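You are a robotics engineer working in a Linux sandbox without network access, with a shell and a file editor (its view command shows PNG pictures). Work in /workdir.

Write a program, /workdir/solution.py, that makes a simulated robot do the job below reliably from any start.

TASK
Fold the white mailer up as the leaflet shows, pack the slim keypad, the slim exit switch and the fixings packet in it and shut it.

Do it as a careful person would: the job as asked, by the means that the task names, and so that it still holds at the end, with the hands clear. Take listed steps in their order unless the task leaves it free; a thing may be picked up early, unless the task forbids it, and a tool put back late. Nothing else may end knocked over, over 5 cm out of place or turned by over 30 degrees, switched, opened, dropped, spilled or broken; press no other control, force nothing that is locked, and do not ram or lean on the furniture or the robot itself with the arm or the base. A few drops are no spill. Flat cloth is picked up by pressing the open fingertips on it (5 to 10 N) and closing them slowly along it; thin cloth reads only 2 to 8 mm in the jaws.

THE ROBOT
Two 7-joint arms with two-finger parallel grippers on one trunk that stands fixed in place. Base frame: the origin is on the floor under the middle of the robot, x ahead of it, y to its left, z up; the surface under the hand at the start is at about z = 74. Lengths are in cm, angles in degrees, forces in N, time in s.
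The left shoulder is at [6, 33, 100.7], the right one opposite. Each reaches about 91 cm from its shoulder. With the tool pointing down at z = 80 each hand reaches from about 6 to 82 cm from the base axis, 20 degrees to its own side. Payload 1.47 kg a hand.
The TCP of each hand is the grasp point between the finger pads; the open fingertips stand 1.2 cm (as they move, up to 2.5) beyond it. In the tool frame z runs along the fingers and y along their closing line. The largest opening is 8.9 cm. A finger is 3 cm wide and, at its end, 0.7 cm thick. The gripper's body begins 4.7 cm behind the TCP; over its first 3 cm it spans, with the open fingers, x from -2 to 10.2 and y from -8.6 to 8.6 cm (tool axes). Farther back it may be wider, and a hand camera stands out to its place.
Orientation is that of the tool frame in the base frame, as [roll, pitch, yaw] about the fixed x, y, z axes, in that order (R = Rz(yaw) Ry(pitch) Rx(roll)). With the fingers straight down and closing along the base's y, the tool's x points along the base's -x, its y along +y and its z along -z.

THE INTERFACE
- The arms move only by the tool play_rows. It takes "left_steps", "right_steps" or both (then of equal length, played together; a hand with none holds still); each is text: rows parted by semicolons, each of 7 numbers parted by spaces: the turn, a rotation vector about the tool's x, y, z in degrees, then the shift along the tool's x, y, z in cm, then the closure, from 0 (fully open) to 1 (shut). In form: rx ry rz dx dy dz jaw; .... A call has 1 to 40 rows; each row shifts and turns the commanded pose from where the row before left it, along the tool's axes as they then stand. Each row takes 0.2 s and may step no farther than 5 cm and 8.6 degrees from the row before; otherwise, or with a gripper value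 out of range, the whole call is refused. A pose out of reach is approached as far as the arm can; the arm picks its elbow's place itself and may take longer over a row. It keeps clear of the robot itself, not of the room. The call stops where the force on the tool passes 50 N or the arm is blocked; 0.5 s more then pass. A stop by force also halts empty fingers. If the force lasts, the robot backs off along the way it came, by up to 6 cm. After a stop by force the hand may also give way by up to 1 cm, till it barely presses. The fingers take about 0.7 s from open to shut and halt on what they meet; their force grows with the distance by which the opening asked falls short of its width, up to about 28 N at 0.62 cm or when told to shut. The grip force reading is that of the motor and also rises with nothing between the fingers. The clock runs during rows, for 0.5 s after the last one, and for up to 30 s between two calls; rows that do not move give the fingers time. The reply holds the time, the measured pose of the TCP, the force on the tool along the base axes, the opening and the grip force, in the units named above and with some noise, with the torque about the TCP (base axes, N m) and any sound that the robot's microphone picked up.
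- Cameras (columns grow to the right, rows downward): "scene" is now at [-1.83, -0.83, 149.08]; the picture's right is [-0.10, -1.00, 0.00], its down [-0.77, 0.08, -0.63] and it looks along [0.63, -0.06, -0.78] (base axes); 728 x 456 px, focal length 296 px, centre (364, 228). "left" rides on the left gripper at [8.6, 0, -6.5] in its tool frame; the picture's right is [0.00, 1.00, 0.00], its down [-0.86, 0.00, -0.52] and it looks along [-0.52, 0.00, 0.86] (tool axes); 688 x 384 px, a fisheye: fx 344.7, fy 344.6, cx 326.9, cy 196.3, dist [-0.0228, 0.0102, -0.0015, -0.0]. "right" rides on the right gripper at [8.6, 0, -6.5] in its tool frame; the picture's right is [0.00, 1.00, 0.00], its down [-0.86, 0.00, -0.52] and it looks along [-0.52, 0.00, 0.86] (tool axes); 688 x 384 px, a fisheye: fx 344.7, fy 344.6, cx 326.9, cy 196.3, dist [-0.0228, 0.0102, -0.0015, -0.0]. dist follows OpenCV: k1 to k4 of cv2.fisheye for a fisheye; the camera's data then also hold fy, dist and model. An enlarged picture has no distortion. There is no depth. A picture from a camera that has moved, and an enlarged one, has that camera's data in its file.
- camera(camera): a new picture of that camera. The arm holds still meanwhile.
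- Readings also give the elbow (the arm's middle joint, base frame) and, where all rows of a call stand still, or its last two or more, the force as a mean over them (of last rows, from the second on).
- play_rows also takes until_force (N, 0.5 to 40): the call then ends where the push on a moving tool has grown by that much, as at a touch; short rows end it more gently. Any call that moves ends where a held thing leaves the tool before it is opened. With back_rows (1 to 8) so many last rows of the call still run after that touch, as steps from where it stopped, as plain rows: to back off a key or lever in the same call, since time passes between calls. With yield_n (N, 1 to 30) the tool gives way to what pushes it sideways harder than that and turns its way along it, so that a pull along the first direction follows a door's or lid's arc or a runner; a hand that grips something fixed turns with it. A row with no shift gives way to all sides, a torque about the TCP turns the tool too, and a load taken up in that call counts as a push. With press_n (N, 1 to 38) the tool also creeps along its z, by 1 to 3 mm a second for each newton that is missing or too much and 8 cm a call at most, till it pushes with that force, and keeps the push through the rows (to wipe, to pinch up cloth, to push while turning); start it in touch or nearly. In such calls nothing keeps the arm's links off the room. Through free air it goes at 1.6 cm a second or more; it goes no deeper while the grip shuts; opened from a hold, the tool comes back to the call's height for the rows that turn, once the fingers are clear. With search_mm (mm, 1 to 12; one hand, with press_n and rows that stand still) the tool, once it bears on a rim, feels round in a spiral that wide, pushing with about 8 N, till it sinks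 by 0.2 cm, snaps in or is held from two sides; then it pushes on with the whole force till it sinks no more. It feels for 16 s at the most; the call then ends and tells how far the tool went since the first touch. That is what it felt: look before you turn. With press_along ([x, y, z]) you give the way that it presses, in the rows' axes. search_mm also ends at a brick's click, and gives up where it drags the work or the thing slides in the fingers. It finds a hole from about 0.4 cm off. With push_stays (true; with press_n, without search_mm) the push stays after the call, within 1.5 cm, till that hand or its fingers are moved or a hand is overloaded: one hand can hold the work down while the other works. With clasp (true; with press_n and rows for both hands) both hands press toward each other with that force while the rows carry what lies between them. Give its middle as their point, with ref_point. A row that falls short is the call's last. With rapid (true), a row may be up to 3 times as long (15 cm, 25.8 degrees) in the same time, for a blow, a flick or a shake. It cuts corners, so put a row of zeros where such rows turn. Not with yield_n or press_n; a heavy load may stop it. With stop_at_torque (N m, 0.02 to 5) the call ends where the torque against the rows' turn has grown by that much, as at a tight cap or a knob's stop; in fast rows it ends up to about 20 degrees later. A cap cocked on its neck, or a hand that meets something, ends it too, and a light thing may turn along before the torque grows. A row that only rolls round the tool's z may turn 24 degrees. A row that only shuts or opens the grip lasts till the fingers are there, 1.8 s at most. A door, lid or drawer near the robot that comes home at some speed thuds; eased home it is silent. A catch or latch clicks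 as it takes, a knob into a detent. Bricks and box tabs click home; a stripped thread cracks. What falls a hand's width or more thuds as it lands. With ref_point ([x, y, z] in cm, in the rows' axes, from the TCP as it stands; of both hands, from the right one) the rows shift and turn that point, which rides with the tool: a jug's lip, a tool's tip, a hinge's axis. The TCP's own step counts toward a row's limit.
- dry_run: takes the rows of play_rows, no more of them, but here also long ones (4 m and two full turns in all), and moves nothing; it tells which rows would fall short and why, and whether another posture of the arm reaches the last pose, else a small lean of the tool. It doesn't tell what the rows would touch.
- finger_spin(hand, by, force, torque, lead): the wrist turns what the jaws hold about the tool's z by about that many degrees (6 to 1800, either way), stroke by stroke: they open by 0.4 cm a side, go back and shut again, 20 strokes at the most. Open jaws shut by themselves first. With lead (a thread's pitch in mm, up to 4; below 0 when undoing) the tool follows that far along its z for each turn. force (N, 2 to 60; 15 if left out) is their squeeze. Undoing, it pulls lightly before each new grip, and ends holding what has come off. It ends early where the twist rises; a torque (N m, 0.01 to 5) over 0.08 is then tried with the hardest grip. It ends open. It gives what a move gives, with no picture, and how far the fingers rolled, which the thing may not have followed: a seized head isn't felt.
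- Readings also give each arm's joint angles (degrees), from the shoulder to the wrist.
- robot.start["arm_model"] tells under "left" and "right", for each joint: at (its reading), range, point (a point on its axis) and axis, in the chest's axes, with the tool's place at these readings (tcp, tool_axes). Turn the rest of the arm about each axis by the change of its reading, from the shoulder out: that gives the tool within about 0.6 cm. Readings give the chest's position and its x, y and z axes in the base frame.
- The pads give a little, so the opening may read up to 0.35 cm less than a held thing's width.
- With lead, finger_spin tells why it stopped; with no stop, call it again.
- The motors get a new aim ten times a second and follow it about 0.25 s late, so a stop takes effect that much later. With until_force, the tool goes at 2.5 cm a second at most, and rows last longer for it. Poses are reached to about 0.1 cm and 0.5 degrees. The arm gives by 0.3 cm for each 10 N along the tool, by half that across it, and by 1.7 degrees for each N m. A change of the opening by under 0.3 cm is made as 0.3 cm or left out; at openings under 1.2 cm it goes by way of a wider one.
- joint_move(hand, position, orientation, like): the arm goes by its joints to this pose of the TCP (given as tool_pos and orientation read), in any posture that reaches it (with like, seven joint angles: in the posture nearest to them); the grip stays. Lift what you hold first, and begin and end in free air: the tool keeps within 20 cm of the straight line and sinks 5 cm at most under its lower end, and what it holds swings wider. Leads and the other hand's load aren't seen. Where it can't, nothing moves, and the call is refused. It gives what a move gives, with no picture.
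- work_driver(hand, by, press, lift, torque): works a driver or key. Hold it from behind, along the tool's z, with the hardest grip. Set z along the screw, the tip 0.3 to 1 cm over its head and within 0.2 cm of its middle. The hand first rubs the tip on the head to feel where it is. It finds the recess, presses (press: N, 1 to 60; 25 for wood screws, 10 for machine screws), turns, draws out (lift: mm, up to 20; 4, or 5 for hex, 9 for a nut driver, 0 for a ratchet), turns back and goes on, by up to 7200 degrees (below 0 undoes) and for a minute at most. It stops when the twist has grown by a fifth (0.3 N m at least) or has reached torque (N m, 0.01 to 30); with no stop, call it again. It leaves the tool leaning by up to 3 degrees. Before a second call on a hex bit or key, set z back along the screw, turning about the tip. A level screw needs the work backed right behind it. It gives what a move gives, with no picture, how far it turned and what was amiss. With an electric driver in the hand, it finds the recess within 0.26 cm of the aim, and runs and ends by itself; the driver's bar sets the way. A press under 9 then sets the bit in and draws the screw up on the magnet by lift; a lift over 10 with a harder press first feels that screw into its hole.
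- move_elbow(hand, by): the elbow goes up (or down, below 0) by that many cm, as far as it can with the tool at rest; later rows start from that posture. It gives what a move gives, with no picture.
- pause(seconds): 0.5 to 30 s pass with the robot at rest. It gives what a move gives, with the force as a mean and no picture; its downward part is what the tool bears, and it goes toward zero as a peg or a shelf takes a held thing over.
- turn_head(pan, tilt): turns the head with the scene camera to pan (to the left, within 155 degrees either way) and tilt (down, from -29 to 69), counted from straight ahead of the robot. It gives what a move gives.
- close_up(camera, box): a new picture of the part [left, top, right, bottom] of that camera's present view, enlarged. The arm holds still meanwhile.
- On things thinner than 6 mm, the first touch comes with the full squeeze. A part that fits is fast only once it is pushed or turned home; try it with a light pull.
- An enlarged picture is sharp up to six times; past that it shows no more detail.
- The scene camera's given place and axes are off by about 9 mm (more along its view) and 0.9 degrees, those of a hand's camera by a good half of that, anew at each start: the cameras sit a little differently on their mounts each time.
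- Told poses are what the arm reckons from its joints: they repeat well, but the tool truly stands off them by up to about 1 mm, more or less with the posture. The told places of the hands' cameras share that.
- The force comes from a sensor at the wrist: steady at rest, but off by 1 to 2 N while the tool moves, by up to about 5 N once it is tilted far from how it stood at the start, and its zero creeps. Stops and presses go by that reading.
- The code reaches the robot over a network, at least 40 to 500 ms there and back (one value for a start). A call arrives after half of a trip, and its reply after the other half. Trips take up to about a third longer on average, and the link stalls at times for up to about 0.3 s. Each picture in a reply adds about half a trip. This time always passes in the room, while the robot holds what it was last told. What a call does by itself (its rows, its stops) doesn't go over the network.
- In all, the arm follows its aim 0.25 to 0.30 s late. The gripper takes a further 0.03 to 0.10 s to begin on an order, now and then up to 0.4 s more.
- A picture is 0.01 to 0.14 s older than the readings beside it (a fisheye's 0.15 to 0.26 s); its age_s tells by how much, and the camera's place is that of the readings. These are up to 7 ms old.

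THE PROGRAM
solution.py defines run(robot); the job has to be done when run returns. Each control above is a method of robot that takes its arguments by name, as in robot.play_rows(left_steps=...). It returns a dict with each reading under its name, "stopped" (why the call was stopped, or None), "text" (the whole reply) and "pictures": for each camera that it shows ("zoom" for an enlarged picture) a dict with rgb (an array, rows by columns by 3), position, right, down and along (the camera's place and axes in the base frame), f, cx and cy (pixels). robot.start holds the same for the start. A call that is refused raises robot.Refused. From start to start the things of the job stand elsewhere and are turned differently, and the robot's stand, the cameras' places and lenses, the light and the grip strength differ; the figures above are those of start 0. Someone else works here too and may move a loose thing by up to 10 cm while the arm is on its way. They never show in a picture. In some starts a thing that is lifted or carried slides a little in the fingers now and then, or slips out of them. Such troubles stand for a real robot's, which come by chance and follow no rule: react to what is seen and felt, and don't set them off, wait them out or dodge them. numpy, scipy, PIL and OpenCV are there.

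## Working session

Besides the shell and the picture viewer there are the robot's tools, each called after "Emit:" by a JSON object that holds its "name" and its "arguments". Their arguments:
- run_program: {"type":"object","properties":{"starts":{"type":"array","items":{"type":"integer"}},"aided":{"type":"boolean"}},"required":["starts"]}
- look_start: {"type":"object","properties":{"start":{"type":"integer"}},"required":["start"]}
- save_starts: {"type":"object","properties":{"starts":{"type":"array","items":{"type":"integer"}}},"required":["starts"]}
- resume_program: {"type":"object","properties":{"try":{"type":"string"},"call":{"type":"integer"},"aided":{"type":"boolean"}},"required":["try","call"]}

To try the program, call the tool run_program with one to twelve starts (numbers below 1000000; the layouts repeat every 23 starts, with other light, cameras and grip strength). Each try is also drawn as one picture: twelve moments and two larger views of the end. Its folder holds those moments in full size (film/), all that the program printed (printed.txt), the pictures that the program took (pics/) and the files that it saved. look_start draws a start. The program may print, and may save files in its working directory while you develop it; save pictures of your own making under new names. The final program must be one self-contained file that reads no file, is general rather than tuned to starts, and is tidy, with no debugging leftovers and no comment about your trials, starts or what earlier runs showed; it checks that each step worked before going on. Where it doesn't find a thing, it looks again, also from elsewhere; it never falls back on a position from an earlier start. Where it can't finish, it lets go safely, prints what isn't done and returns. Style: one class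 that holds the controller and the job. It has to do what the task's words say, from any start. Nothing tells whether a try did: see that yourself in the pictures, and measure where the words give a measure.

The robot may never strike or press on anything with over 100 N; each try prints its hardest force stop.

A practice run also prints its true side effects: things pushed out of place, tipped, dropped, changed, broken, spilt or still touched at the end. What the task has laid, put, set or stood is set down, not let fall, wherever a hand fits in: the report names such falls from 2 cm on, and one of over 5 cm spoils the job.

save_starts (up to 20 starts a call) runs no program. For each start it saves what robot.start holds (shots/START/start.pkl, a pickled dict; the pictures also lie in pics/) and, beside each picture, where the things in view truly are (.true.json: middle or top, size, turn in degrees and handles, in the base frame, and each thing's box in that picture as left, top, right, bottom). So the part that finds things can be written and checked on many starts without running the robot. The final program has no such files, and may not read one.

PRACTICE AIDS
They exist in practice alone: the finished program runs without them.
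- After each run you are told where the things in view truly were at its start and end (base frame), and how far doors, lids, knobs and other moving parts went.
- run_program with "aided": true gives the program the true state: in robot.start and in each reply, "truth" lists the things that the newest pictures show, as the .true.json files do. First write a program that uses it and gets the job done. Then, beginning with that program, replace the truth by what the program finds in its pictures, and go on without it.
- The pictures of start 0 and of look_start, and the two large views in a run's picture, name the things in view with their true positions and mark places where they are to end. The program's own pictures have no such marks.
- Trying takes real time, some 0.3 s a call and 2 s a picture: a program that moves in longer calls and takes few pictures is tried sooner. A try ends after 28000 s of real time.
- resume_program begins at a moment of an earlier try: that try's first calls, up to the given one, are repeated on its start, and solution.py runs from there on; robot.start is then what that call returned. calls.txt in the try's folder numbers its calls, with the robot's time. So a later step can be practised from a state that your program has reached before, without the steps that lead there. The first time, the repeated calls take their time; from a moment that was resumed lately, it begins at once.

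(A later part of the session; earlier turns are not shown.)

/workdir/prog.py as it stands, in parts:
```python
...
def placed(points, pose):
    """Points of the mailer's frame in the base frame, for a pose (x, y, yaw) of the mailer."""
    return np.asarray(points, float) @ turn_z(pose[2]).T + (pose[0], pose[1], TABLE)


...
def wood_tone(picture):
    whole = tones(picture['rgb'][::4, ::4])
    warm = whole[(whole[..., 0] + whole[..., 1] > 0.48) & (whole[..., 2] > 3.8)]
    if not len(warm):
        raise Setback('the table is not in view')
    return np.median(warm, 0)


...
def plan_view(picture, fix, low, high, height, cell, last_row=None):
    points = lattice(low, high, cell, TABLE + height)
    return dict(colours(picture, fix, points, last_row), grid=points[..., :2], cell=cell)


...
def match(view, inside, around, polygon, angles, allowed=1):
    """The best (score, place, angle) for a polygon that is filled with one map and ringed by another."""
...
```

```bash
cd /workdir && sed -n 420,800p prog.py
```

```text
    def shift(self, hand, by, **options):
        return self.move(hand, self.here(hand, by), **options)

    def touch(self, hand, depth=2.0, force=3.0):
        if not self.shift(hand, DOWN * depth, step=0.25, until_force=force):
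            raise Setback('the hand met nothing')

    def along(self, hand, direction):
        return [float(c) for c in turn_z(self.pose[2]) @ unit(direction) @ self.tool(hand)[1]]

    def press(self, hand, force, direction=DOWN, rows=3, **options):
        self.move(hand, *[self.here(hand)] * rows, press_n=force, press_along=self.along(hand, direction), **options)

    def ease_off(self, *hands):
        """Lifts hands that bear on something, so that the next rows start from where they truly are."""
        low = [hand for hand in hands if self.tip(hand)[2] < 1.5 or np.linalg.norm(self.force(hand)) > 8]
        if low:
            self.move_both({hand: [self.here(hand, 2 * Z)] for hand in low}, step=1.5)

    def transfer(self, goals, height):
        """Up to a height over the table, across and down; the last of the way gently."""
        self.ease_off(*goals)
        level = TABLE + height + 2.4
        paths = {}
        for hand, (goal, frame, width) in goals.items():
            point, *rest = self.here(hand)
            paths[hand] = [(vec(*point[:2], max(level, point[2])), *rest)]
            paths[hand] += [(vec(*goal[:2], min(max(level, goal[2]), goal[2] + rise)), frame, width) for rise in (50, 3, 1.4, 0.5, 0)]
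        self.move_both(paths)

    def aside(self, *hands, height=12):
        self.transfer({hand: parked(hand) for hand in hands}, height)

    def settle_posture(self, *hands):
        """Brings raised arms into the posture from which the folding goes within all joints' ranges, well away from a standing lid."""
        for hand in hands:
            for distance in (32, 40, 26) if self.is_flat() else (52, 46, 40, 32):
                point, frame, _ = parked(hand, distance)
                with suppress(Setback):
                    self.move(hand, (point, self.tool(hand)[1], OPEN), (point, frame, OPEN))
                with suppress(self.robot.Refused):
                    self.take(self.robot.joint_move(hand=hand, position=point.tolist(), orientation=[180, 0, 180],
                                                    like=[-95, 55, 115, 120, -50, 95, -150]))
                    break

    # ------------------------------------------------------------ looking

    def zoom(self, points):
        """An enlarged picture of the scene camera that holds the given points."""
        pixels = project(self.scene, np.asarray(points, float), self.fixes['scene'])
        size = self.scene['rgb'].shape[1::-1]
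        box = np.clip([pixels.min(0), pixels.max(0)], 0, size).astype(int)
        return self.robot.close_up(camera='scene', box=box.ravel().tolist())['pictures']['zoom']

    def hand_picture(self, hand):
        self.wait(0.5)
        return self.robot.camera(camera=hand)['pictures'][hand]

    def table_view(self, picture, height):
        """A plan of the table, with the mask `top` of its surface."""
        view = plan_view(picture, self.fixes['scene'], (15, -75), (105, 80), height, 0.35)
        count, labels, stats, _ = cv2.connectedComponentsWithStats(cv2.morphologyEx(view['lit_wood'], cv2.MORPH_OPEN, np.ones((5, 5))).astype(np.uint8))
        large = np.isin(labels, [i for i in range(1, count) if stats[i, cv2.CC_STAT_AREA] * 0.35 ** 2 > 250])
        if not large.any():
            raise Setback('the table is not in view')
        hull = cv2.convexHull(np.argwhere(large).astype(np.int32))[:, 0]
        return dict(view, top=filled(large.shape, [hull]))

    def table_picture(self):
        self.aside('left', 'right')
        return self.zoom([(x, y, TABLE) for x in (24, 102) for y in (-66, 66)])

    def mailer_picture(self):
        return self.zoom(placed([(u, v, 0) for u in (-26, 26) for v in (-14, 31)], self.pose))

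    def find_item(self, picture, name):
        """A thing's place and direction from a picture of the table, or else from the hands' cameras."""
        view = self.table_view(picture, 0.8)
        allowed, eye = cv2.erode(view['top'], np.ones((5, 5))), vec(*picture['position'])
        for hand in SIDE:
            sight = self.tool(hand)[0] - eye
            allowed *= np.linalg.norm(eye[:2] + sight[:2] * (TABLE - eye[2]) / sight[2] - view['grid'], axis=-1) > 15
        seen = match_item(view, name, range(0, 180, 6), allowed)
        for hand, x, y in [(hand, x, -y * SIDE[hand]) for hand in SIDE for x, y in ((48, 42), (58, 20))]:
            if seen:
                return seen
            self.transfer({hand: over_table((x, y), 28, 180, OPEN)}, 28)
            near = plan_view(self.hand_picture(hand), self.fixes[hand], (x - 16, y - 28), (x + 32, y + 28), 0.8, 0.35, last_row=235)
            seen = match_item(near, name, range(0, 180, 6))
            self.aside(hand)
        if not seen:
            raise Setback('the %s is nowhere to be seen' % name)
        return seen

    def survey_blank(self, picture):
        """Finds the flat mailer, and its place at the table's front edge, where the front wall overhangs."""
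        guess = match_blank(plan_view(picture, self.fixes['scene'], (15, -60), (105, 65), 0.2, 0.5))
        self.pose, self.fixes, found = align('scene', picture, BLANK_EDGES, guess, self.fixes, () if self.calibrated else ['scene'])
        if len(found[0]) < 0.5 * len(BLANK_EDGES):
            raise Setback('the mailer is not seen clearly')
        view = self.table_view(picture, 0)
        near = abs(view['grid'][0, :, 1] - BENCH_Y) < 20
        self.bench = vec(np.median(view['grid'][view['top'][:, near].argmax(0), 0, 0]) + 7.2, BENCH_Y, -90)
        return view, found

    def calibrate(self):
        """Finds the mounting errors of the three cameras from views of the flat mailer."""
        picture = self.table_picture()
        views = [('scene', picture, self.survey_blank(picture)[1])]
        for hand, side in SIDE.items():
            for u, v, heading in ((9, -6, 180), (-7, -6, 180), (3, 11, 0), (12, 6, -75 * side)):
                self.move(hand, over_table(placed((u * side, v, 0), self.pose), 23, heading, OPEN))
                picture = self.hand_picture(hand)
                middle = placed((*PIVOT, 0), self.pose)
                guess = match_blank(plan_view(picture, self.fixes[hand], middle - 36, middle + 36, 0.2, 0.5))
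                views.append((hand, picture, align(hand, picture, BLANK_EDGES, guess, self.fixes, [hand])[2]))
            self.aside(hand)
        pose, fixes = adjust(views, self.pose, self.fixes, list(self.fixes), 0.5)
        for camera, picture, found in views:
            if len(found[0]) < 100 or np.median(abs(misses(picture, fixes[camera], found, pose))) > 0.3:
                raise Setback('the views of the mailer disagree')
        self.pose, self.fixes, self.calibrated = pose, fixes, True

    def wood_share(self, picture, points):
        return colours(picture, self.fixes['scene'], placed(points, self.pose).reshape(1, -1, 3))['wood'].mean()

    def measure(self):
        """Follows the mailer by those of its edges that the arms leave in view; gives the picture."""
        picture = self.mailer_picture()
        pose, _, (edges, *_) = align('scene', picture, self.edges, self.pose, self.fixes)
        point, run = edges[:, 0], edges[:, 2]
        grip = np.c_[run[:, 1], -run[:, 0], -np.sum(run[:, :2] * point[:, :2], 1) / 10]
        if np.linalg.eigvalsh(grip.T @ grip)[0] > (4 if np.linalg.norm((pose - self.pose)[:2]) < 0.5 else 8):
            self.pose = pose
        if self.wood_share(picture, self.edges[:, 0] - 0.5 * self.edges[:, 1]) > 0.15:
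            raise Setback('the mailer has moved')
        return picture

    def sees(self, edges):
        """Whether the mailer shows these edges where they belong."""
        return len(find_edges(self.mailer_picture(), self.fixes['scene'], edges, self.pose, 0.45)[0]) > 0.4 * len(edges)

    def is_flat(self):
        return len(self.edges) == len(BLANK_EDGES)

    def is_packed(self, picture, name):
        colour, area = MARKS[name]
        inside = colours(picture, self.fixes['scene'], placed(lattice((-9, -3), (9, 6), 0.2, 1.9), self.pose))
        return inside[colour].sum() * 0.2 ** 2 > area

    def anchor(self, hand):
        """A hand that has shut on a side of the box tells where that side is."""
        self.pose[:2] = placed((self.tip(hand)[0] - 10 * SIDE[hand], 0, 0), self.pose)[:2]

    # ------------------------------------------------------------ the three things

    def plan_grasp(self, hand, place, angle, width):
        """The most upright grasp (heading, pitch, roll) that the arm reaches, or None."""
        middle = 150 * SIDE[hand]
        square = min((angle, angle + 180), key=lambda a: abs(wrap(a - middle)))
        tilts = sorted(((pitch - 8 + 3 * abs(roll) + abs(skew), turn + skew, pitch, roll) for turn in (square, square + 180)
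                        for pitch in range(8, 37, 4) for roll in (0, -5, 5, -10, 10) for skew in (0, -12, 12, -24, 24)), key=lambda t: t[0])
        for _, heading, pitch, roll in tilts:
            if abs(wrap(heading - 85 * SIDE[hand])) < 110 and stretch(hand, over_table(place, 9, heading, width, pitch, roll)) < 1:
                return heading, pitch, roll
        return None

    def drag(self, hand, place, by, pitch, roll):
        """Slides a thing over the table under the fingertips; gives its new place."""
        self.transfer({hand: over_table(place, 4, 180, 1.5, pitch, roll)}, 8)
        self.touch(hand, 3.4)
        point, *rest = self.here(hand)
        self.move(hand, *[self.here(hand)] * 2, (point + (*by, 0), *rest), step=0.8, press_n=6, press_along=self.along(hand, DOWN))
        self.shift(hand, 4 * Z)
        return place + by

    def grasp_height(self, name, pitch, roll):
        return 0.25 + 1.5 * sind(pitch) + (ITEMS[name][0] / 2 + 2) * abs(sind(roll))

    def pick(self, name):
        """Takes a thing by its long sides; gives the hand and the grasp's tilt."""
        width = ITEMS[name][0]
        seen = self.find_item(self.table_picture(), name)
        hand = 'left' if seen[0][1] > BENCH_Y + 5 else 'right'
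        u, v, _ = self.local((*seen[0], TABLE))
        if not self.is_flat() and 11 < abs(u) < 18 and abs(v) < 6:
            seen = self.drag(hand, seen[0], (0, -9 * SIDE[hand]), 0, -20 * SIDE[hand]), seen[1]
        steady = False
        for _ in range(7):
            grasp = self.plan_grasp(hand, *seen, width)
            if not grasp:
                seen, steady = (self.drag(hand, seen[0], (-10, 0), 42, 0), seen[1]), False
                continue
            heading, *tilt = grasp
            if steady:
                break
            self.transfer({hand: over_table(seen[0], 9, heading, width + 3, *tilt)}, 12)
            view = plan_view(self.hand_picture(hand), self.fixes[hand], seen[0] - 16, seen[0] + 16, 0.8, 0.14, last_row=262)
            aimed, seen = seen, match_item(view, name, range(0, 180, 2))
            if not seen:
                raise Setback('the %s is not where it was seen' % name)
            steady = np.linalg.norm(seen[0] - aimed[0]) < 2.5 and abs(sind(seen[1] - aimed[1])) < 0.35
        else:
            raise Setback('the hand does not get to the %s' % name)
        point, frame, _ = over_table(seen[0], self.grasp_height(name, *tilt), heading, width, *tilt)
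        self.move(hand, (point + 4 * Z, frame, width + 3), (point + 2.5 * Z, frame, width + 3))
        if self.move(hand, (point, frame, width + 3), step=0.5, until_force=5):
            raise Setback('the fingers came down on the %s' % name)
        self.move(hand, *[(point, frame, width - 0.5)] * 5)
        if abs(self.opening(hand) - width) > 0.4 or self.now[hand + '_grasp_force'] < 6:
            raise Setback('the %s is not in the fingers' % name)
        self.carrier, self.origin = hand, (name, (point, frame, self.width[hand]))
        self.shift(hand, 3 * Z, step=1)
        return hand, tilt

    def set_down(self, hand, name, waypoint):
        """Lowers a held thing from a little above a waypoint until it rests, and lets it go."""
        self.move(hand, self.moved(waypoint, 0.7 * Z), step=1.0)
        self.touch(hand, 1.6)
        self.let_go(hand, name, 2)

    def let_go(self, hand, name, clearance):
        self.carrier = None
        width = ITEMS[name][0] + clearance
        self.move(hand, *[self.here(hand, width=width)] * 3, self.here(hand, 3 * Z, width), step=1)

    def room(self, view):
        """For each cell of a plan, its distance from all that the mailer and the hands will sweep."""
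        areas = [OUTLINE @ turn_z(self.pose[2])[:2, :2].T + self.pose[:2] + t * self.pivot_error() for t in np.linspace(0, 1, 8)]
        areas += [(rectangle(*size) + (0, v)) @ turn_z(-90)[:2, :2].T + self.bench[:2] for size, v in (((51, 56), 13), ((71, 10), 0))]
        swept = filled(view['top'].shape, [(area - view['grid'][0, 0]) / view['cell'] for area in areas])
        return cv2.distanceTransform(1 - swept, cv2.DIST_L2, 5) * view['cell']

    def clear_table(self):
        """Sets aside one thing that lies in the way or far off; False if there is none."""
        picture = self.table_picture()
        view, _ = self.survey_blank(picture)
        room, grid = self.room(view), view['grid']
        for name in ITEMS:
            seen = self.find_item(picture, name)
            hand = 'left' if seen[0][1] > BENCH_Y + 5 else 'right'
            away = np.linalg.norm(grid - seen[0], axis=-1)
            reach = np.linalg.norm(grid - SHOULDER[hand][:2], axis=-1)
            if room.flat[away.argmin()] > 4.5 and reach.flat[away.argmin()] < 68:
                continue
            bare = cv2.morphologyEx(np.maximum(view['wood'], away < 6).astype(np.uint8), cv2.MORPH_CLOSE, np.ones((3, 3))) * view['top']
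            free = cv2.distanceTransform(bare, cv2.DIST_L2, 5) * view['cell']
            merit = np.minimum(np.minimum(free, room), 7.5) - 0.01 * away - 100 * ((reach > 65) | ((grid[..., 1] - BENCH_Y) * SIDE[hand] > 0))
            spot = grid[np.unravel_index(merit.argmax(), merit.shape)]
            hand, tilt = self.pick(name)
            goal = over_table(spot, self.grasp_height(name, *tilt), 180, self.width[hand], *tilt)
            self.move(hand, self.moved(goal, 3 * Z), step=3)
            self.set_down(hand, name, goal)
            return True
        return False

    def offset_in_hand(self, hand, name):
        """How far a thing held over the wood sits behind the fingers' middle, from where its front end is seen."""
        u, v, height = self.tip(hand)
        front = v - ITEMS[name][1] / 2
        strip = lattice((u - 1.2, front - 2), (u + 1.2, front + 2), 0.05, height - 0.45 + GLOSSY.get(name, 0))
        wood = colours(self.hand_picture(hand), self.fixes[hand], placed(strip, self.pose))['wood'].mean(0) > 0.8
        offset = 0.05 * np.cumsum(2 * wood - 1).argmax() - 2
        if abs(offset) > 1.7:
            raise Setback('the %s has slid in the fingers' % name)
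        return offset

    def pack(self, name, u):
        """Sets a thing down in the box, lengthwise from front to back."""
        self.aside('left', 'right')
        if self.is_packed(self.measure(), name):
            return
        if u == 0:
            self.spread('right')
        hand, tilt = self.pick(name)
        side, width = SIDE[hand], self.width[hand]

        def spot(u, v, rise):
            return over_table(placed((u, v, 0), self.pose), self.grasp_height(name, *tilt) + rise, self.pose[2] - 90, width, *tilt)
        self.move(hand, spot(30 * side, 3, 3), spot(21 * side, 3, 3), step=3)
        self.measure()
        v = 0.3 - self.offset_in_hand(hand, name)
        self.move(hand, spot(21 * side, v, 3), spot(20 * side, v, 9), spot(u, v, 9), spot(u, v, 9), step=2.5)
        self.measure()
        touched = any(self.move(hand, spot(u, v, rise), step=step, until_force=3.5) for rise, step in ((1.5, 0.4), (-0.8, 0.2)))
        if not touched or self.tip(hand)[2] > 3.2:
            raise Setback('the %s does not go in' % name)
        self.let_go(hand, name, 0.7)
        self.leave_box(hand)
        self.aside(hand)
        if not self.is_packed(self.measure(), name):
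            raise Setback('the %s is not in the box' % name)

    def spread(self, hand):
        """Parts the two things in the box with the backs of the fingers, to make room for the third."""
        def spot(height, width):
            return self.at((0, 0.3, height), lean(V, 8), -V, width)
        self.move(hand, self.moved(spot(12, 0), 22 * SIDE[hand] * U))
        self.transfer({hand: spot(3.5, 0)}, 9)
        self.move(hand, spot(1.1, 0), step=0.4, until_force=4)
        height = self.tip(hand)[2] + 0.1
        self.move(hand, *[spot(height, width) for width in (*np.linspace(0.4, 6.3, 15), 6.3, 6.3, 6.3, 5)], spot(3.5, 5))
        self.leave_box(hand)

    def leave_box(self, hand):
        """Up over the rim and out to the hand's side, in front of the lid's wing."""
        u, _, height = self.tip(hand)
        rise = Z * max(0, 9.5 - height)
        self.move(hand, self.here(hand, rise), self.here(hand, rise + (21 * SIDE[hand] - u) * U), step=2.5)

    # ------------------------------------------------------------ bringing the blank to the table's edge

    def pivot_error(self):
        """The way of the flat blank to its place, or to a nearer one for a start if the table stands far off."""
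        goal = np.clip(FARTHEST, self.bench[0] - 8, self.bench[0]), *self.bench[1:]
        return (placed((*PIVOT, 0), goal) - placed((*PIVOT, 0), self.pose))[:2]

    def slide_blank(self):
        """One stroke of sliding and turning the blank under the fingertips; False if it lies in place."""
        self.survey_blank(self.table_picture())
        shift, turn = self.pivot_error(), wrap(self.bench[2] - self.pose[2])
        if np.linalg.norm(shift) < 1.3 and abs(turn) < 3:
            return False
        pivot, turn = placed((*PIVOT, 0), self.pose)[:2], np.clip(turn, -64, 64)

        def fingers(hand, centre, angle, radius=13):
            return over_table(centre - SIDE[hand] * radius * turn_z(angle)[:2, 1], 1.0, 180 + angle / 2, 6)
        strokes = {hand: [fingers(hand, pivot, -turn / 2)] + [fingers(hand, pivot + shift, a) for a in np.linspace(-turn, turn, 9) / 2] for hand in SIDE}
        if max(stretch(hand, self.moved(strokes[hand][0], 5 * Z)) for hand in SIDE) > 1:
            hand = 'left' if pivot[1] > 0 else 'right'
            strokes = {hand: [fingers(hand, centre, 0, 0) for centre in (pivot, pivot + shift)]}
        self.transfer({hand: stroke[0] for hand, stroke in strokes.items()}, 6)
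        for hand in strokes:
            self.touch(hand)
        self.move_both({hand: [self.here(hand)] * 3 for hand in strokes}, press_n=12)
        self.move_both({hand: [(vec(*point[:2], self.tool(hand)[0][2]), *rest) for point, *rest in stroke[1:]] for hand, stroke in strokes.items()},
                       step=0.8, press_n=12)
        self.move_both({hand: [self.here(hand, 4 * Z)] for hand in strokes})
        return True

    # ------------------------------------------------------------ folding

    def hold_flat(self, hand, point, z, x, width=OPEN, force=32, height=5):
        """Presses the fingertips on a flat part of the mailer and leaves them so."""
        self.transfer({hand: self.at((*point, height), z, x, width)}, height)
        self.measure()
        self.transfer({hand: self.at((*point, 1.0), z, x, width)}, 0)
        self.touch(hand)
        self.press(hand, force, push_stays=True)

    def hold_middle(self, hand):
        self.hold_flat(hand, (6.5 * SIDE[hand], 2), DOWN, -V, OPEN, 37, 8)

    def hold_end(self, hand):
        self.hold_flat(hand, (9 * SIDE[hand], 2), DOWN, -V, OPEN, 37, 8)

    def hold_astride(self, hand):
        """Holds the base astride the folded ears, with the fingers drawn in so far that the palm clears them."""
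        self.hold_flat(hand, (8.5 * SIDE[hand], 2), DOWN, -V, 7, 37, 8)

    def pinch(self, hand, v, height):
        """Shuts the fingers on what stands along the hand's side of the base; gives its thickness."""
        def spot(height, width):
            return self.at((10 * SIDE[hand], v, height), DOWN, -V, width)
        self.transfer({hand: spot(8.5, 4.5)}, 8.5)
        if self.move(hand, spot(4.5, 4.5), step=0.5, until_force=6):
            raise Setback('a side of the box is in the way')
        self.move(hand, spot(height, 4.5), spot(height, 3), spot(height, 1.5), *[spot(height, 0)] * 4, step=1.5)
        return self.opening(hand)

    def hold_side(self, hand, height=1.35):
        """Pinches the ears or the finished wall of a side and draws them down, which squares the box and holds it."""
        if not 0.15 < self.pinch(hand, 0, height) < 1.4:
            raise Setback('the %s side is not in the fingers' % hand)
        self.press(hand, 26, rows=10, push_stays=True)

    def square_again(self, hand, leaning_in):
        """Lets the held ears rise where a wall leans in under the other side, and else draws them farther down."""
        if leaning_in:
            self.move(hand, *[self.here(hand, width=1.3)] * 8, press_n=26, push_stays=True)
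```

```bash
cd /workdir && sed -n 800,1205p prog.py
```

```text
            self.move(hand, *[self.here(hand, width=1.3)] * 8, press_n=26, push_stays=True)
        else:
            self.back_off(hand, 3)
            self.hold_side(hand, 1.5)

    def hold_rim(self, hand):
        """Presses the box down by the top of a side wall, leaning out of the lid's way."""
        out = U * SIDE[hand]

        def spot(u, height):
            return self.at(out * u + (0, -1.8, height), lean(-out, 26), out, 6)
        self.move(hand, spot(24, 14))
        self.measure()
        self.move(hand, spot(13, 9.5), step=3)
        self.move(hand, spot(11.1, 6.8), step=1)
        self.touch(hand)
        if abs(self.tip(hand)[2] - 5.8) > 0.6:
            raise Setback('the hand has missed the rim')
        self.press(hand, 25, push_stays=True)

    def back_off(self, hand, distance=9):
        """Opens shut fingers and draws them back along their length."""
        width = max(self.width[hand], 4.5)
        point, frame = self.tool(hand)
        self.move(hand, *[(point + 0.4 * Z, frame, width)] * 3, (point + Z - distance * frame[:, 2], frame, width), step=2)

    def swing(self, hand, out, length, start, end, force):
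        """Takes the edge of a panel along its arc, pressing it towards its crease."""
        arc = [self.here(hand, (out * (cosd(a) - cosd(start)) + Z * (sind(a) - sind(start))) * length) for a in np.linspace(start, end, 4)[1:]]
        slope = start / 2 + end / 4
        self.move(hand, *arc, step=0.3, press_n=force, press_along=self.along(hand, -out * cosd(slope) - Z * sind(slope)))

    def lift_edge(self, hand, crease, out, length, x, force, height, dwell):
        """Raises the free edge of a panel that lies on the table, on the pad of one open finger."""
        outside = self.at(vec(*crease, 0.7) + out * (length + 0.8), lean(-out, 3), x, OPEN, out)
        for _ in range(4):
            self.transfer({hand: outside}, height)
            self.touch(hand, force=2.5)
            self.press(hand, force - 1, -out, rows=10)
            self.swing(hand, out, length, 0, 20, force)
            self.swing(hand, out, length, 20, 46, force)
            self.wait(dwell)
            if self.force(hand) @ out > 2.5:
                self.shift(hand, out * 2.2 - Z * 1.2, step=1.0)
                return outside
        raise Setback('the edge keeps slipping off the finger')

    def raise_back(self):
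        """Stands the tuck flap up, draws the blank into place by it and leads the lid and the back wall over the base and back."""
        def carry(angle):
            return self.at(vec(5.5, 6.15, 3.3) + (V * cosd(angle) + Z * sind(angle)) * (18.1 + 0.1 * sind(angle)), DOWN, U)

        def check():
            if not 0.15 < self.opening('right') < 0.7:
                raise Setback('the tuck flap is not in the fingers')
        self.transfer({'right': self.at((8, 24, 4), DOWN, U, OPEN)}, 12)
        self.hold_flat('left', (-2, 12.5), lean(U, 12), -U)
        self.measure()
        self.move('right', self.lift_edge('right', (5.5, 24.23), V, 5.5, U, 11, 2, 0.5), step=1.0)
        self.press('right', 7, -V, rows=8)
        self.swing('right', V, 5.5, 25, 45, 8)
        self.swing('right', V, 5.5, 45, 62, 8)
        self.move('right', self.at((5.5, 24.33, 3.6), DOWN, U, OPEN, V), step=0.5)
        self.move('right', *[self.at((5.5, 24.33, 3.3), DOWN, U, width, V) for width in np.linspace(OPEN, 0, 10)], carry(0), carry(0))
        check()
        self.edges = np.r_[SIDE_EDGES, FRONT_EDGES]
        self.back_off('left', 3)
        self.pose[0] = max(self.pose[0], self.bench[0] - 0.3)
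        self.move('right', carry(0), step=0.4)
        self.hold_flat('left', (-18.7, 0), lean(U, 10), -U, height=3)
        self.measure()
        self.move('right', *[carry(angle) for angle in (*range(6, 137, 10), 143)], step=1.5)
        self.wait(20)
        check()
        self.move('right', *[carry(angle) for angle in range(135, 84, -10)], step=1.5)
        self.move('right', *[self.here('right', width=5)] * 3, self.here('right', 5 * Z, 5))
        self.transfer({'left': self.at((-18, -6, 10), DOWN, -V)}, 8)
        self.move('right', self.at((24, 8, 26), DOWN, U, 7), self.at((24, -4, 14), DOWN, -V, 7))

    def raise_front(self):
        """Takes the overhanging front wall from below and leads it over the base and back."""
        def spot(angle):
            tilt = 22 * np.clip((130 - angle) / 60, 0, 1)
            z, radial = unit(lean(V, tilt) + 0.36 * U), -V * cosd(angle) + Z * sind(angle)
            if angle < 90 - tilt:
                edge = radial * 6.05 + z * np.interp(angle, (-12, 50), (3.0, 1.2))
            else:
                edge = radial * np.interp(angle, (70, 130), (4.85, 4.5))
            edge = edge + vec(-3, -6.15, 0.1) - 0.1 * (V * sind(angle) + Z * cosd(angle))
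            return self.at(edge - 1.5 * (V * cosd(tilt) + Z * sind(tilt)), z, -V)
        self.measure()
        self.move('left', self.at((-8, -15, 8), lean(V, 15), -V), self.moved(spot(-12), 5 * Z - 1.5 * V))
        self.edges = SIDE_EDGES
        self.move('left', self.moved(spot(-12), -1.5 * V), step=1.5)
        self.move('left', *[spot(angle) for angle in (-12, -4, 4, 12, 20, *range(30, 131, 10), 137)], step=0.6, turn=3)
        self.wait(20)
        self.move('left', *[spot(angle) for angle in range(115, 54, -15)], step=0.8, turn=4)
        self.move('left', self.here('left', (-2, -1.5, 6)), self.at((-20, -3, 10), lean(U, 30), -V))
        self.settle_posture('left')
        self.measure()
        if not self.sees(FOOT_EDGES):
            raise Setback('the front wall does not stand')
        self.edges = np.r_[SIDE_EDGES, FOOT_EDGES]

    def fold_ear(self, hand, end):
        """Sweeps in the ear of the back wall (end +1) or of the front wall (end -1) on the hand's side."""
        out = U * SIDE[hand]

        def spot(angle, gap=0.0):
            radial, push = out * cosd(angle) - V * end * sind(angle), -out * sind(angle) - V * end * cosd(angle)
            if end > 0:
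                outward = np.interp(angle, (0, 25, 60, 90, 140), (50, 48, 28, 16, 14))
                forward = np.interp(angle, (0, 25, 60, 150), (-3, 0, 14, 18))
            else:
                outward = np.interp(angle, (0, 60, 100, 150), (0, 14, 16, 14))
                forward = np.interp(angle, (0, 60, 130), (12, 5, -9))
            radius = np.interp(angle, (0, 60, 90, 135), (4.3 if end > 0 else 3.6, 3.6, 4.2, 5.3))
            z = unit(DOWN - out * np.tan(np.radians(outward)) + V * np.tan(np.radians(forward)))
            return self.pushing(out * 10 + vec(0, 6.3 * end, 1.6) + radial * radius, push, z, gap)
        if end > 0:
            self.move(hand, self.at(out * 20 + (0, -3, 10), lean(-out, 30), -V))
        self.measure()
        start = spot(0, 1.8)
        if end > 0:
            self.move(hand, self.moved(start, out * 5 + (0, -3, 3)), self.moved(start, out * 5 + 2 * Z), start)
        else:
            self.transfer({hand: start}, 8)
        self.move(hand, *[spot(angle) for angle in (*range(0, 121, 15), 133, 145)], step=0.7, turn=4)
        self.wait(8)
        self.shift(hand, -2.8 * end * V, step=0.5)
        self.shift(hand, out + 8 * Z)
        if not 0.15 < self.pinch(hand, 2.2 * end, 3.5) < 0.7:
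            raise Setback('the ear has not stayed in')
        self.back_off(hand, 5)

    def pushing(self, point, direction, z, gap=0.0):
        """A waypoint with the side of the shut fingertips against a point of a panel."""
        frame = axes(z, -V)
        return self.at(point - direction * (1.5 * abs(frame[:, 0] @ direction) + 0.55 * abs(frame[:, 1] @ direction) + 0.1 + gap), z, -V)

    def raise_side(self, hand):
        """Lifts the edge of a side, slips a finger under it and stands it up."""
        out = U * SIDE[hand]

        def scoop(u, height):
            return self.at(out * u + Z * height, lean(-out, 50), -V, OPEN, out)
        self.measure()
        self.edges = self.edges[self.edges[:, 0] @ out < 17]
        self.lift_edge(hand, out[:2] * 16.77, out, 6.3, -V, 8, 8, 3)
        self.move(hand, self.at(out * 24.3 + Z * 3, lean(-out, 5), -V, OPEN, out), scoop(24.3, 2), scoop(24, 0.72), step=1.5)
        self.move(hand, scoop(20.5, 0.72), step=0.6)
        self.move(hand, *[scoop(10.4 + (10.1 - a / 100) * cosd(a), 0.3 + (10.1 - a / 100) * sind(a)) for a in (10, 20, 30, 45, 60, 75, 92)], step=0.8)
        self.wait(5)
        self.move(hand, scoop(18, 7), scoop(25, 6), step=1.5)
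        self.shift(hand, 4 * out + 3 * V)
        if self.wood_share(self.measure(), lattice((19.5, -5), (22.5, -3), 0.4) * (SIDE[hand], 1, 1)) < 0.4:
            raise Setback('the side does not stand')

    def curl_side(self, hand):
        """Rolls a standing side over the ears with shut fingers, and opens them astride it."""
        out = U * SIDE[hand]

        def lead(u, height, tilt=45, width=0):
            return self.at(out * u + Z * height, lean(-out, tilt), -V, width)

        def roll(angle):
            return lead(10.32 - 1.55 * sind(angle), 6.3 + 1.55 * cosd(angle), np.interp(angle, (45, 100), (45, 0)))
        self.move(hand, lead(17, 6.5), step=2)
        self.move(hand, lead(13, 7.4), lead(11.2, 7.7), step=1)
        self.move(hand, *[roll(angle) for angle in (10, 25, 45, 60, 75, 90, 100)], step=0.4, turn=4)
        self.press(hand, 11, rows=5)
        if self.tip(hand)[2] > 6.25:
            leaning_in = self.force(hand) @ out > 2.6
            self.move(hand, lead(9, 7.4, 0), step=0.4)
            self.square_again(OTHER[hand], leaning_in)
            self.move(hand, roll(100), step=0.4)
            self.press(hand, 14, rows=8)
        self.wait(12)
        self.move(hand, *[lead(8.8 + width / 10, 7.4, 0, width) for width in range(7)], step=0.5)
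        self.progress.add('creased')
        self.move(hand, lead(9.4, 5, 0, 6), step=0.4)

    def gather_side(self, hand):
        """Gets the fingers astride a side that was rolled before and may have sprung open."""
        out = U * SIDE[hand]

        def spot(u, height, tilt, width=OPEN):
            return self.at(out * u + Z * height, lean(-out, tilt), -V, width, out)
        self.move(hand, spot(24, 6, 45), spot(20, 2, 45), step=2)
        self.move(hand, spot(15, 2, 45), spot(12.5, 3.3, 45), *[spot(10.6, 5.5, 45, width) for width in np.linspace(OPEN, 1.9, 10)], step=0.6)
        self.press(hand, 22, rows=10)
        self.wait(12)
        self.move(hand, *[spot(10.7, 5.3, 45, width) for width in np.linspace(2.4, 5.5, 6)], spot(10.7, 4.2, 0, 5.5), step=0.6, turn=4)

    def roll_side(self, hand):
        """Rolls a side in, squeezes it flat and draws its tabs down into the base."""
        out = U * SIDE[hand]

        def astride(height, width, u=10):
            return self.at(out * u + Z * height, DOWN, -V, width)

        def squeeze(width, height=1.1):
            return astride(height, width, 10.48 - width / 2)
        self.move(hand, self.at(out * 26 + Z * 6.5, lean(-out, 45), -V))
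        self.measure()
        self.anchor(OTHER[hand])
        (self.gather_side if 'creased' in self.progress else self.curl_side)(hand)
        if self.move(hand, squeeze(4.2, 3.7), squeeze(4.2), step=0.4, until_force=25):
            raise Setback('the side does not give way')
        self.move(hand, *[squeeze(width) for width in np.linspace(4.2, 1.3, 11)], squeeze(1.3), squeeze(1.3))
        for height, width in ((1.1, 0.85), (1.8, 0.7), (2.5, 0.5)):
            if self.opening(hand) > 2.5:
                raise Setback('the side has not rolled in')
            self.move(hand, astride(height, 1.5), *[astride(height, width)] * 6)
            self.move(hand, *[astride(-0.5, width)] * 6, step=0.2, until_force=30)
            self.move(hand, *[astride(0.6, 1.1)] * 6, *[astride(0.6, 1.5)] * 6)
            if 'click' in self.progress:
                break
        self.move(hand, *[astride(1, 4)] * 3, astride(9, 4), astride(9, 0), astride(7.2, 0))
        self.touch(hand, force=4)
        self.press(hand, 12, rows=6)
        self.press(hand, 25, rows=6)
        self.move(hand, self.here(hand, 3 * Z), self.at(out * 24 + 14 * Z, DOWN, -V, 4))
        rim = RIM_EDGES[RIM_EDGES[:, 0] @ out > 0]
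        if 'click' not in self.progress or not self.sees(rim):
            raise Setback('the tabs have not clicked home')
        self.edges = np.r_[self.edges, rim]

    def fold_wing(self, hand):
        out = U * SIDE[hand]
        z = lean(-out, 55)

        def spot(angle, gap=0.0):
            radial, push = out * cosd(angle) - V * sind(angle), -out * sind(angle) - V * cosd(angle)
            return self.pushing(out * 9.22 + (0, 6.25, 11.2) + radial * np.interp(angle, (0, 60, 90, 140), (4.2, 3.3, 3.9, 5.2)), push, z, gap)
        self.move(hand, self.at(out * 22 + (0, 0, 14), lean(-out, 30), -V))
        self.measure()
        self.move(hand, self.at(out * 19 + (0, 9.5, 12), z, -V), spot(0, 1.6))
        self.move(hand, *[spot(angle) for angle in range(0, 151, 15)], step=0.7)
        self.wait(6)
        self.move(hand, *[spot(angle) for angle in range(135, 59, -15)], self.at(out * 18 + 14 * Z, lean(-out, 30), -V), step=1.2)
        self.move(hand, self.at(out * 26 + (0, -3, 12), lean(-out, 30), -V))
        if self.wood_share(self.measure(), [out * u + (0, 6.25, height) for u in np.arange(12, 13.9, 0.3) for height in np.arange(12, 15, 0.3)]) < 0.4:
            raise Setback('the wing has not stayed in')

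    def fold_flap(self):
        """Pinches the tuck flap and folds it well over while the lid leans back."""
        def grip(lid, flap, width=0.0, radius=3.3):
            return self.at(vec(-2.5, 6.15, 6.2) + 12 * ray(lid) + radius * ray(lid + flap), -ray(lid + flap), U, width)
        self.move('right', self.at((18, 2, 26), DOWN, U, 6), grip(0, 0, 6, 7.5), grip(0, 0, 6))
        self.move('right', *[grip(0, 0, width) for width in (5, 4, 3, 2, 1, 0, 0, 0)])
        self.move('right', *[grip(*a) for a in ((-10, 10), (-20, 25), (-30, 45), (-40, 65), (-50, 85), (-55, 105), (-60, 120), (-60, 140))], step=1.5, turn=5)
        self.wait(15)
        if not 0.15 < self.opening('right') < 0.7:
            raise Setback('the tuck flap is not in the fingers')
        self.move('right', grip(-50, 120), grip(-40, 100), grip(-30, 84), step=1.5, turn=5)
        self.move('right', *[grip(-30, 84, 3)] * 3, grip(-30, 84, 3, 9))

    def shut_lid(self):
        """The rear finger brings the lid down while the front finger steers the flap in behind the front wall."""
        def spot(lid, back, width=OPEN):
            return self.at(vec(2.8, 6.15, 6.2) + (12 - back) * ray(lid) + 0.1 * ray(lid - 90) + V * back * max(0, -sind(lid)), DOWN, U, width, V)
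        self.measure()
        self.move('right', self.at((2.8, 2, 25), lean(V, 30), U, OPEN), self.moved(spot(-32, 2), 2 * V + 7.5 * Z), self.moved(spot(-32, 2), 2 * V))
        self.move('right', *[spot(*a) for a in ((-32, 2), (-15, 2), (0, 2), (15, 2.4), (30, 3.2), (45, 4.7), (55, 6))], step=1.0)
        self.move('right', *[spot(55, 6.2, width) for width in (*np.linspace(8.3, 6.3, 6), 6.3, 6.3)])
        self.move('right', *[spot(*a, 6.3) for a in ((60, 6.6), (64, 6.7), (68, 6.5), (74, 6.1))], step=0.3)
        self.move('right', spot(79, 6, 7.2), spot(84, 4, 7.2), spot(88, 1.6, 7.2), step=0.5)
        self.press('right', 7, rows=8)
        self.shift('right', 4 * Z, step=0.5)
        self.move('right', self.here('right', 13 * U), self.at((15, -4.5, 7.3), DOWN, U), step=2)
        self.wait(3)
        if self.move('right', self.at((4, -4.5, 7.3), DOWN, U), step=0.5, until_force=3):
            raise Setback('the lid stands ajar')
        self.shift('right', 6 * Z, step=1.5)

    def clear_hands(self):
        self.move_both({hand: [self.here(hand, 8 * Z), self.here(hand, 8 * Z + 14 * side * U)] for hand, side in SIDE.items()})

    # ------------------------------------------------------------ the job

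    def prepare(self):
        """Clears the way, slides the blank to the table's edge and calibrates the cameras on it."""
        for _ in range(16):
            if self.clear_table() or self.slide_blank():
                continue
            if self.calibrated:
                return self.settle_posture('left', 'right')
            self.calibrate()
        raise Setback('the mailer does not come to its place')

    def steps(self):
        """The job in its order: what is done, how the mailer is held meanwhile, and the action with its arguments."""
        return [('laying out the blank', None, self.prepare),
                ('raising the back wall', None, self.raise_back),
                ('raising the front wall', (self.hold_middle, 'right'), self.raise_front),
                ('folding the left back ear', (self.hold_end, 'right'), self.fold_ear, 'left', 1),
                ('folding the left front ear', (self.hold_end, 'right'), self.fold_ear, 'left', -1),
                ('folding the right back ear', (self.hold_astride, 'left'), self.fold_ear, 'right', 1),
                ('folding the right front ear', (self.hold_astride, 'left'), self.fold_ear, 'right', -1),
                ('raising the right side', (self.hold_astride, 'left'), self.raise_side, 'right'),
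                ('rolling the right side in', (self.hold_side, 'left'), self.roll_side, 'right'),
                ('raising the left side', (self.hold_side, 'right'), self.raise_side, 'left'),
                ('rolling the left side in', (self.hold_side, 'right'), self.roll_side, 'left'),
                ('packing the keypad', None, self.pack, 'keypad', -3.3),
                ('packing the exit switch', None, self.pack, 'exit switch', 3.3),
                ('packing the fixings packet', None, self.pack, 'fixings packet', 0),
                ('folding the left wing', (self.hold_rim, 'right'), self.fold_wing, 'left'),
                ('folding the right wing', (self.hold_rim, 'left'), self.fold_wing, 'right'),
                ('folding the tuck flap', (self.hold_rim, 'left'), self.fold_flap),
                ('shutting the lid', (self.hold_rim, 'left'), self.shut_lid),
                ('clearing the hands', None, self.clear_hands)]

    def change_hold(self, hold):
        """Takes a new hold before giving up the old one, unless the same hand is needed."""
        old, self.holder = self.holder, hold
        if old == hold:
            return
        if old and not (hold and hold[1] != old[1]):
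            self.back_off(old[1])
            old = None
        if hold:
            hold[0](hold[1])
        if old:
            self.back_off(old[1])

    def put_back(self):
        name, waypoint = self.origin
        if abs(self.tip(self.carrier)[0]) < 20:
            self.leave_box(self.carrier)
        self.transfer({self.carrier: self.moved(waypoint, 3 * Z)}, 8)
        self.set_down(self.carrier, name, waypoint)

    def retreat(self):
        """Sets down what is carried and takes both hands away, each as far as it can go."""
        moves = [(self.put_back,)] if self.carrier else []
        moves += [(move, hand) for move in (self.back_off, self.rise, self.settle_posture, self.aside) for hand in ('right', 'left')]
        for move, *arguments in moves:
            try:
                move(*arguments)
            except (Setback, self.robot.Refused) as trouble:
                print('While drawing back: %s.' % trouble)
            self.carrier = self.holder = None

    def rise(self, hand):
        self.shift(hand, Z * max(0, 26 - self.tip(hand)[2]), step=2.5)

    def relocate(self):
        self.pose = search(self.table_picture(), self.fixes['scene'], self.edges, self.pose)
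        self.measure()

    def fetch(self):
        """Draws a displaced box back to its place, by a finished side or else under the fingertips."""
        hand = 'left' if self.pose[1] > BENCH_Y else 'right'
        if np.sum(self.edges[:, 0, 2] > 6) == len(RIM_EDGES):
            self.pinch(hand, -2.5, 3.5)
            options = {}
        else:
            self.hold_flat(hand, (0, 2), DOWN, -V, OPEN, 12, 8)
            options = {'press_n': 12}
        point, frame, width = self.here(hand)
        turn = turn_z(self.bench[2] - self.pose[2])
        goal = turn @ (point - placed((0, 0, 0), self.pose)) + placed((0, 0, 0), self.bench)
        self.move(hand, (goal, turn @ frame, width), step=0.8, turn=3, **options)
        self.pose = self.bench.copy()
        self.back_off(hand)

    def find_again(self, action):
        """Finds the mailer anew after a setback, and brings it back to its place."""
        if not self.calibrated:
            self.take(self.robot.turn_head(pan=6 if self.scene['along'][1] < 0 else -6, tilt=50))
            self.scene = self.robot.camera(camera='scene')['pictures']['scene']
        elif not self.is_flat():
            self.relocate()
            astray = np.linalg.norm((self.pose - self.bench)[:2]) > 2.5 or abs(wrap(self.pose[2] - self.bench[2])) > 7
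            if astray and 'fetched' not in self.progress:
                self.progress.add('fetched')
                self.fetch()
                self.relocate()
        elif action != self.prepare:
            self.prepare()

    def attempt(self, what, hold, action, *arguments):
        self.progress = set()
        for again in range(TRIES):
            try:
                if again:
                    self.find_again(action)
                self.change_hold(hold)
                action(*arguments)
                return True
            except (Setback, self.robot.Refused) as trouble:
                print('Setback in %s: %s.' % (what, trouble))
                self.retreat()
        return False

    def run(self):
        steps = self.steps()
        self.settle_posture('left', 'right')
        while steps and self.attempt(*steps[0]):
            steps.pop(0)
        print('Not done: %s.' % ', '.join(step[0] for step in steps) if steps else 'The mailer is folded, packed and shut.')


def run(robot):
    MailerJob(robot).run()
```

```bash
cd /workdir && cat runs/072_start176/calls.txt | sed -n 95,200p | cut -c1-150; cat runs/072_start176/pics/149_zoom.json | head -c 1200
```

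```text
95 167.3 s camera
96 176.0 s play_rows
97 178.6 s play_rows
98 179.7 s pause
99 179.7 s camera
100 181.7 s play_rows
101 182.7 s pause
102 182.8 s camera
103 188.6 s play_rows
104 189.7 s pause
105 189.8 s camera
106 192.4 s play_rows
107 194.6 s play_rows
108 195.4 s play_rows
109 196.2 s play_rows
110 202.9 s play_rows
111 206.4 s joint_move
112 208.4 s play_rows
113 212.9 s joint_move
114 215.8 s play_rows
115 218.6 s play_rows
116 219.8 s turn_head
117 219.8 s camera
118 221.7 s play_rows
119 221.8 s close_up
120 225.4 s play_rows
121 225.4 s close_up
122 228.0 s play_rows
123 228.1 s close_up
124 232.1 s play_rows
125 233.2 s pause
126 233.3 s camera
127 235.4 s play_rows
128 236.4 s pause
129 236.5 s camera
130 242.2 s play_rows
131 243.3 s pause
132 243.3 s camera
133 246.4 s play_rows
134 247.4 s pause
135 247.5 s camera
136 256.1 s play_rows
137 258.7 s play_rows
138 259.8 s pause
139 259.8 s camera
140 261.9 s play_rows
141 263.0 s pause
142 263.1 s camera
143 268.8 s play_rows
144 269.8 s pause
145 269.9 s camera
146 272.6 s play_rows
147 274.8 s play_rows
148 275.6 s play_rows
149 276.4 s play_rows
150 283.1 s play_rows
151 286.4 s joint_move
152 288.4 s play_rows
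153 293.0 s joint_move
154 295.8 s play_rows
155 298.6 s play_rows
156 299.9 s turn_head
157 299.9 s camera
158 301.8 s play_rows
159 301.9 s close_up
160 305.4 s play_rows
161 305.5 s close_up
162 308.0 s play_rows
163 308.0 s close_up
164 311.9 s play_rows
165 313.0 s pause
166 313.1 s camera
167 315.0 s play_rows
168 316.0 s pause
169 316.1 s camera
170 321.8 s play_rows
171 322.9 s pause
172 322.9 s camera
173 326.0 s play_rows
174 327.1 s pause
175 327.1 s camera
176 335.7 s play_rows
177 338.4 s play_rows
178 339.4 s pause
179 339.5 s camera
180 341.7 s play_rows
181 342.7 s pause
182 342.8 s camera
183 348.5 s play_rows
184 349.6 s pause
185 349.6 s camera
186 352.3 s play_rows
187 354.5 s play_rows
188 355.3 s play_rows
189 356.1 s play_rows
190 362.8 s play_rows
191 366.5 s joint_move
192 368.7 s play_rows
193 373.2 s joint_move
194 376.0 s play_rows
195 378.8 s play_rows
196 380.0 s turn_head
197 380.1 s camera
198 382.0 s play_rows
199 382.0 s close_up
200 385.5 s play_rows
{"position": [-1.72, -0.89, 149.24], "right": [-0.1049, -0.9945, 0.0], "down": [-0.7611, 0.0803, -0.6436], "along": [0.64, -0.0675, -0.7654], "f": 400.3, "cx": 407.7, "cy": 189.4, "age_s": 0.033}
```

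```bash
cd /workdir && cat > t_176.py <<'E'
import json, sys, glob, numpy as np, cv2
from PIL import Image
import prog as P
def load(f):
    d = json.load(open(f[:-4]+'.json')); d['rgb'] = np.array(Image.open(f).convert('RGB'))
    for k in ('position','right','down','along'): d[k]=np.array(d[k],float)
    return d
if __name__=='__main__':
    run='runs/072_start176/pics/'
    pose=np.array([46.7,-6.8,-92.0])
    ims=[]
    for n in ('106_left','110_left','113_left','117_left','122_right','125_right','129_right','174_right'):
        pic=load(run+n+'.png')
        middle=P.placed((*P.PIVOT,0),pose)
        view=P.plan_view(pic,np.zeros(6),middle-36,middle+36,0.2,0.5)
        s,place,yaw=P.match(view, view['light']-view['wood'], view['wood']-0.5*view['light'], P.OUTLINE-P.PIVOT, range(-180,180,3))
        print(n,round(float(s),2),place,yaw, P.wood_tone(pic))
        ims.append(pic['rgb'])
    Image.fromarray(np.vstack([np.hstack(ims[i:i+2]) for i in range(0,8,2)])).resize((1032,1152)).save('pics/x176.png')
E
python t_176.py
```

```text
106_left 1.22 [53.19634496 -8.00939698] -90 [0.31131363 0.5520687  4.787492  ]
110_left 1.31 [52.69634496 -7.50939698] -93 [0.3019247  0.54796505 4.836282  ]
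113_left 0.98 [52.69634496 -6.50939698] -93 [0.30305004 0.52907896 4.7361984 ]
117_left 1.3 [52.69634496 -7.50939698] -90 [0.3062582  0.54856586 4.7706847 ]
122_right 1.19 [53.19634496 -7.00939698] -93 [0.2958455  0.54361534 4.804021  ]
125_right 1.18 [53.69634496 -6.00939698] -90 [0.3026557  0.55004644 4.7706847 ]
129_right 0.89 [53.19634496 -6.50939698] -93 [0.27501202 0.48643446 4.89784   ]
174_right 0.88 [53.19634496 -6.50939698] -93 [0.28171206 0.48900557 4.8675346 ]
```

View /workdir/pics/x176.png

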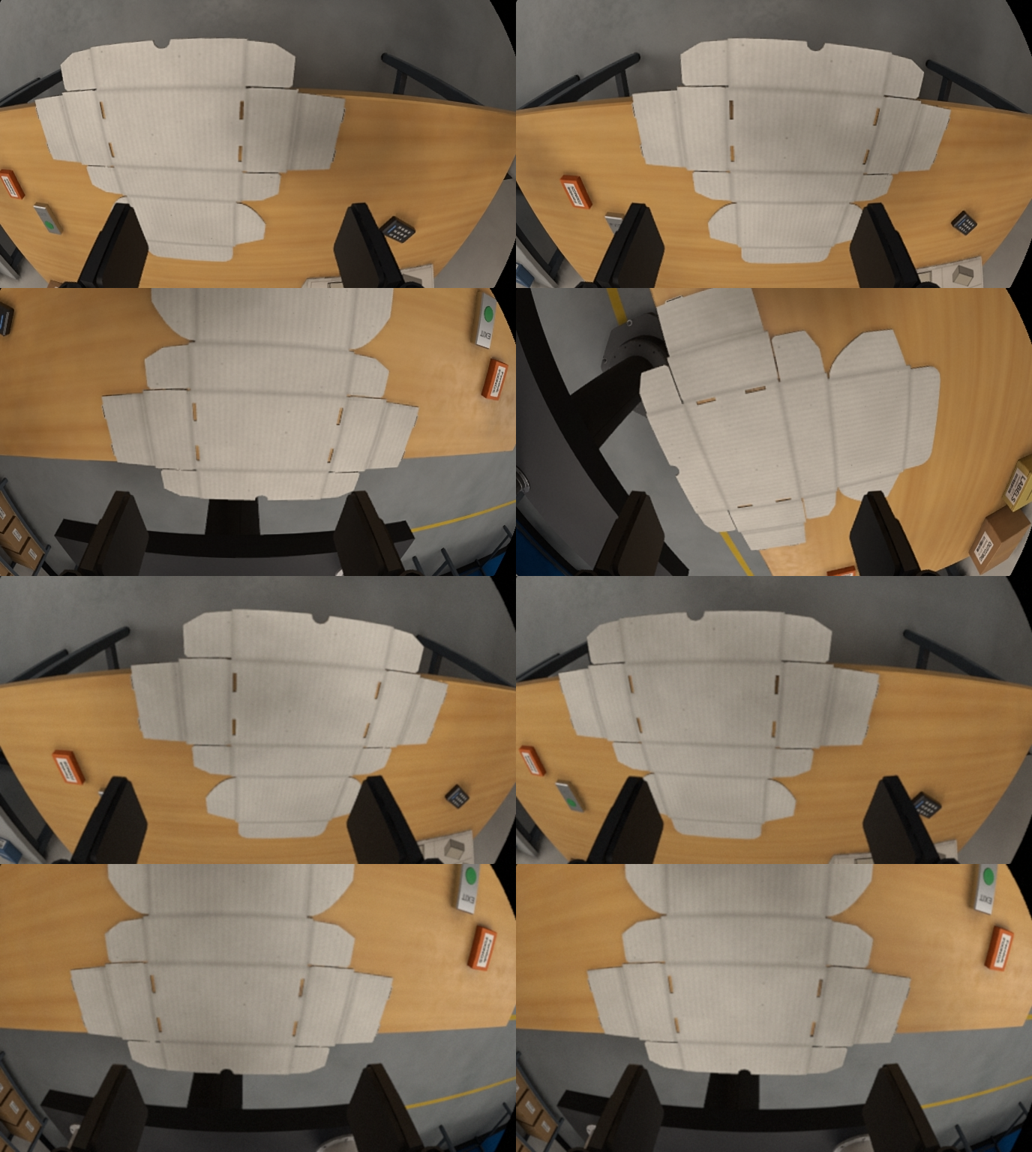

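```bash
cd /workdir && cat runs/072_start112/printed.txt; grep -n -i "stop\|force" runs/072_start112/calls.txt | head; ls runs/072_start112/pics | grep png | tail -42 | tr '\n' ' '; sed -n 285,350p runs/072_start112/calls.txt | tr '\n' ';'
```

```text
Setback in packing the fixings packet: stopped in row 7 (right hand): the force on the tool passed its limit at 50 N (the readings are from after the stop); the commanded pose is now the measured one.
The mailer is folded, packed and shut.
195_zoom.png 201_zoom.png 212_zoom.png 224_zoom.png 239_zoom.png 247_zoom.png 271_zoom.png 277_zoom.png 292_zoom.png 294_zoom.png 314_zoom.png 318_zoom.png 320_zoom.png 323_left.png 329_zoom.png 331_left.png 333_zoom.png 339_zoom.png 342_zoom.png 344_zoom.png 347_right.png 353_zoom.png 355_right.png 357_zoom.png 363_zoom.png 366_zoom.png 381_zoom.png 382_zoom.png 384_zoom.png 392_zoom.png 395_right.png 401_zoom.png 403_right.png 405_zoom.png 411_zoom.png 414_zoom.png 420_zoom.png 426_zoom.png 428_zoom.png 437_zoom.png 443_zoom.png 452_zoom.png 285 721.0 s camera;286 724.1 s play_rows;287 724.2 s close_up;288 728.8 s play_rows;289 731.3 s play_rows;290 733.4 s play_rows;291 736.2 s play_rows;292 739.9 s play_rows;293 740.0 s close_up;294 742.0 s play_rows;295 742.1 s close_up;296 744.0 s play_rows;297 744.2 s close_up;298 748.4 s play_rows;299 749.5 s pause;300 749.6 s camera;301 751.2 s play_rows;302 752.9 s play_rows;303 754.5 s play_rows;304 755.8 s play_rows;305 759.5 s play_rows;306 759.6 s close_up;307 760.8 s pause;308 760.9 s camera;309 764.0 s play_rows;310 764.2 s close_up;311 768.7 s play_rows;312 771.0 s play_rows;313 773.2 s play_rows;314 776.1 s play_rows;315 779.1 s play_rows;316 779.3 s close_up;317 781.2 s play_rows;318 781.3 s close_up;319 783.5 s play_rows;320 786.4 s play_rows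;321 788.6 s play_rows;322 791.0 s play_rows;323 793.2 s play_rows;324 795.2 s play_rows;325 796.1 s play_rows;326 799.6 s play_rows;327 804.5 s joint_move;328 805.9 s play_rows;329 806.8 s joint_move;330 808.7 s play_rows;331 810.5 s play_rows;332 812.4 s play_rows;333 812.5 s close_up;334 813.1 s close_up;335 815.0 s play_rows;336 815.1 s close_up;337 817.3 s play_rows;338 820.2 s play_rows;339 822.2 s play_rows;340 826.9 s play_rows;341 830.7 s play_rows;342 833.8 s play_rows;343 833.9 s close_up;344 837.4 s play_rows;345 838.5 s pause;346 838.6 s camera;347 841.0 s play_rows;348 842.7 s play_rows;349 844.4 s play_rows;350 845.6 s play_rows;
```

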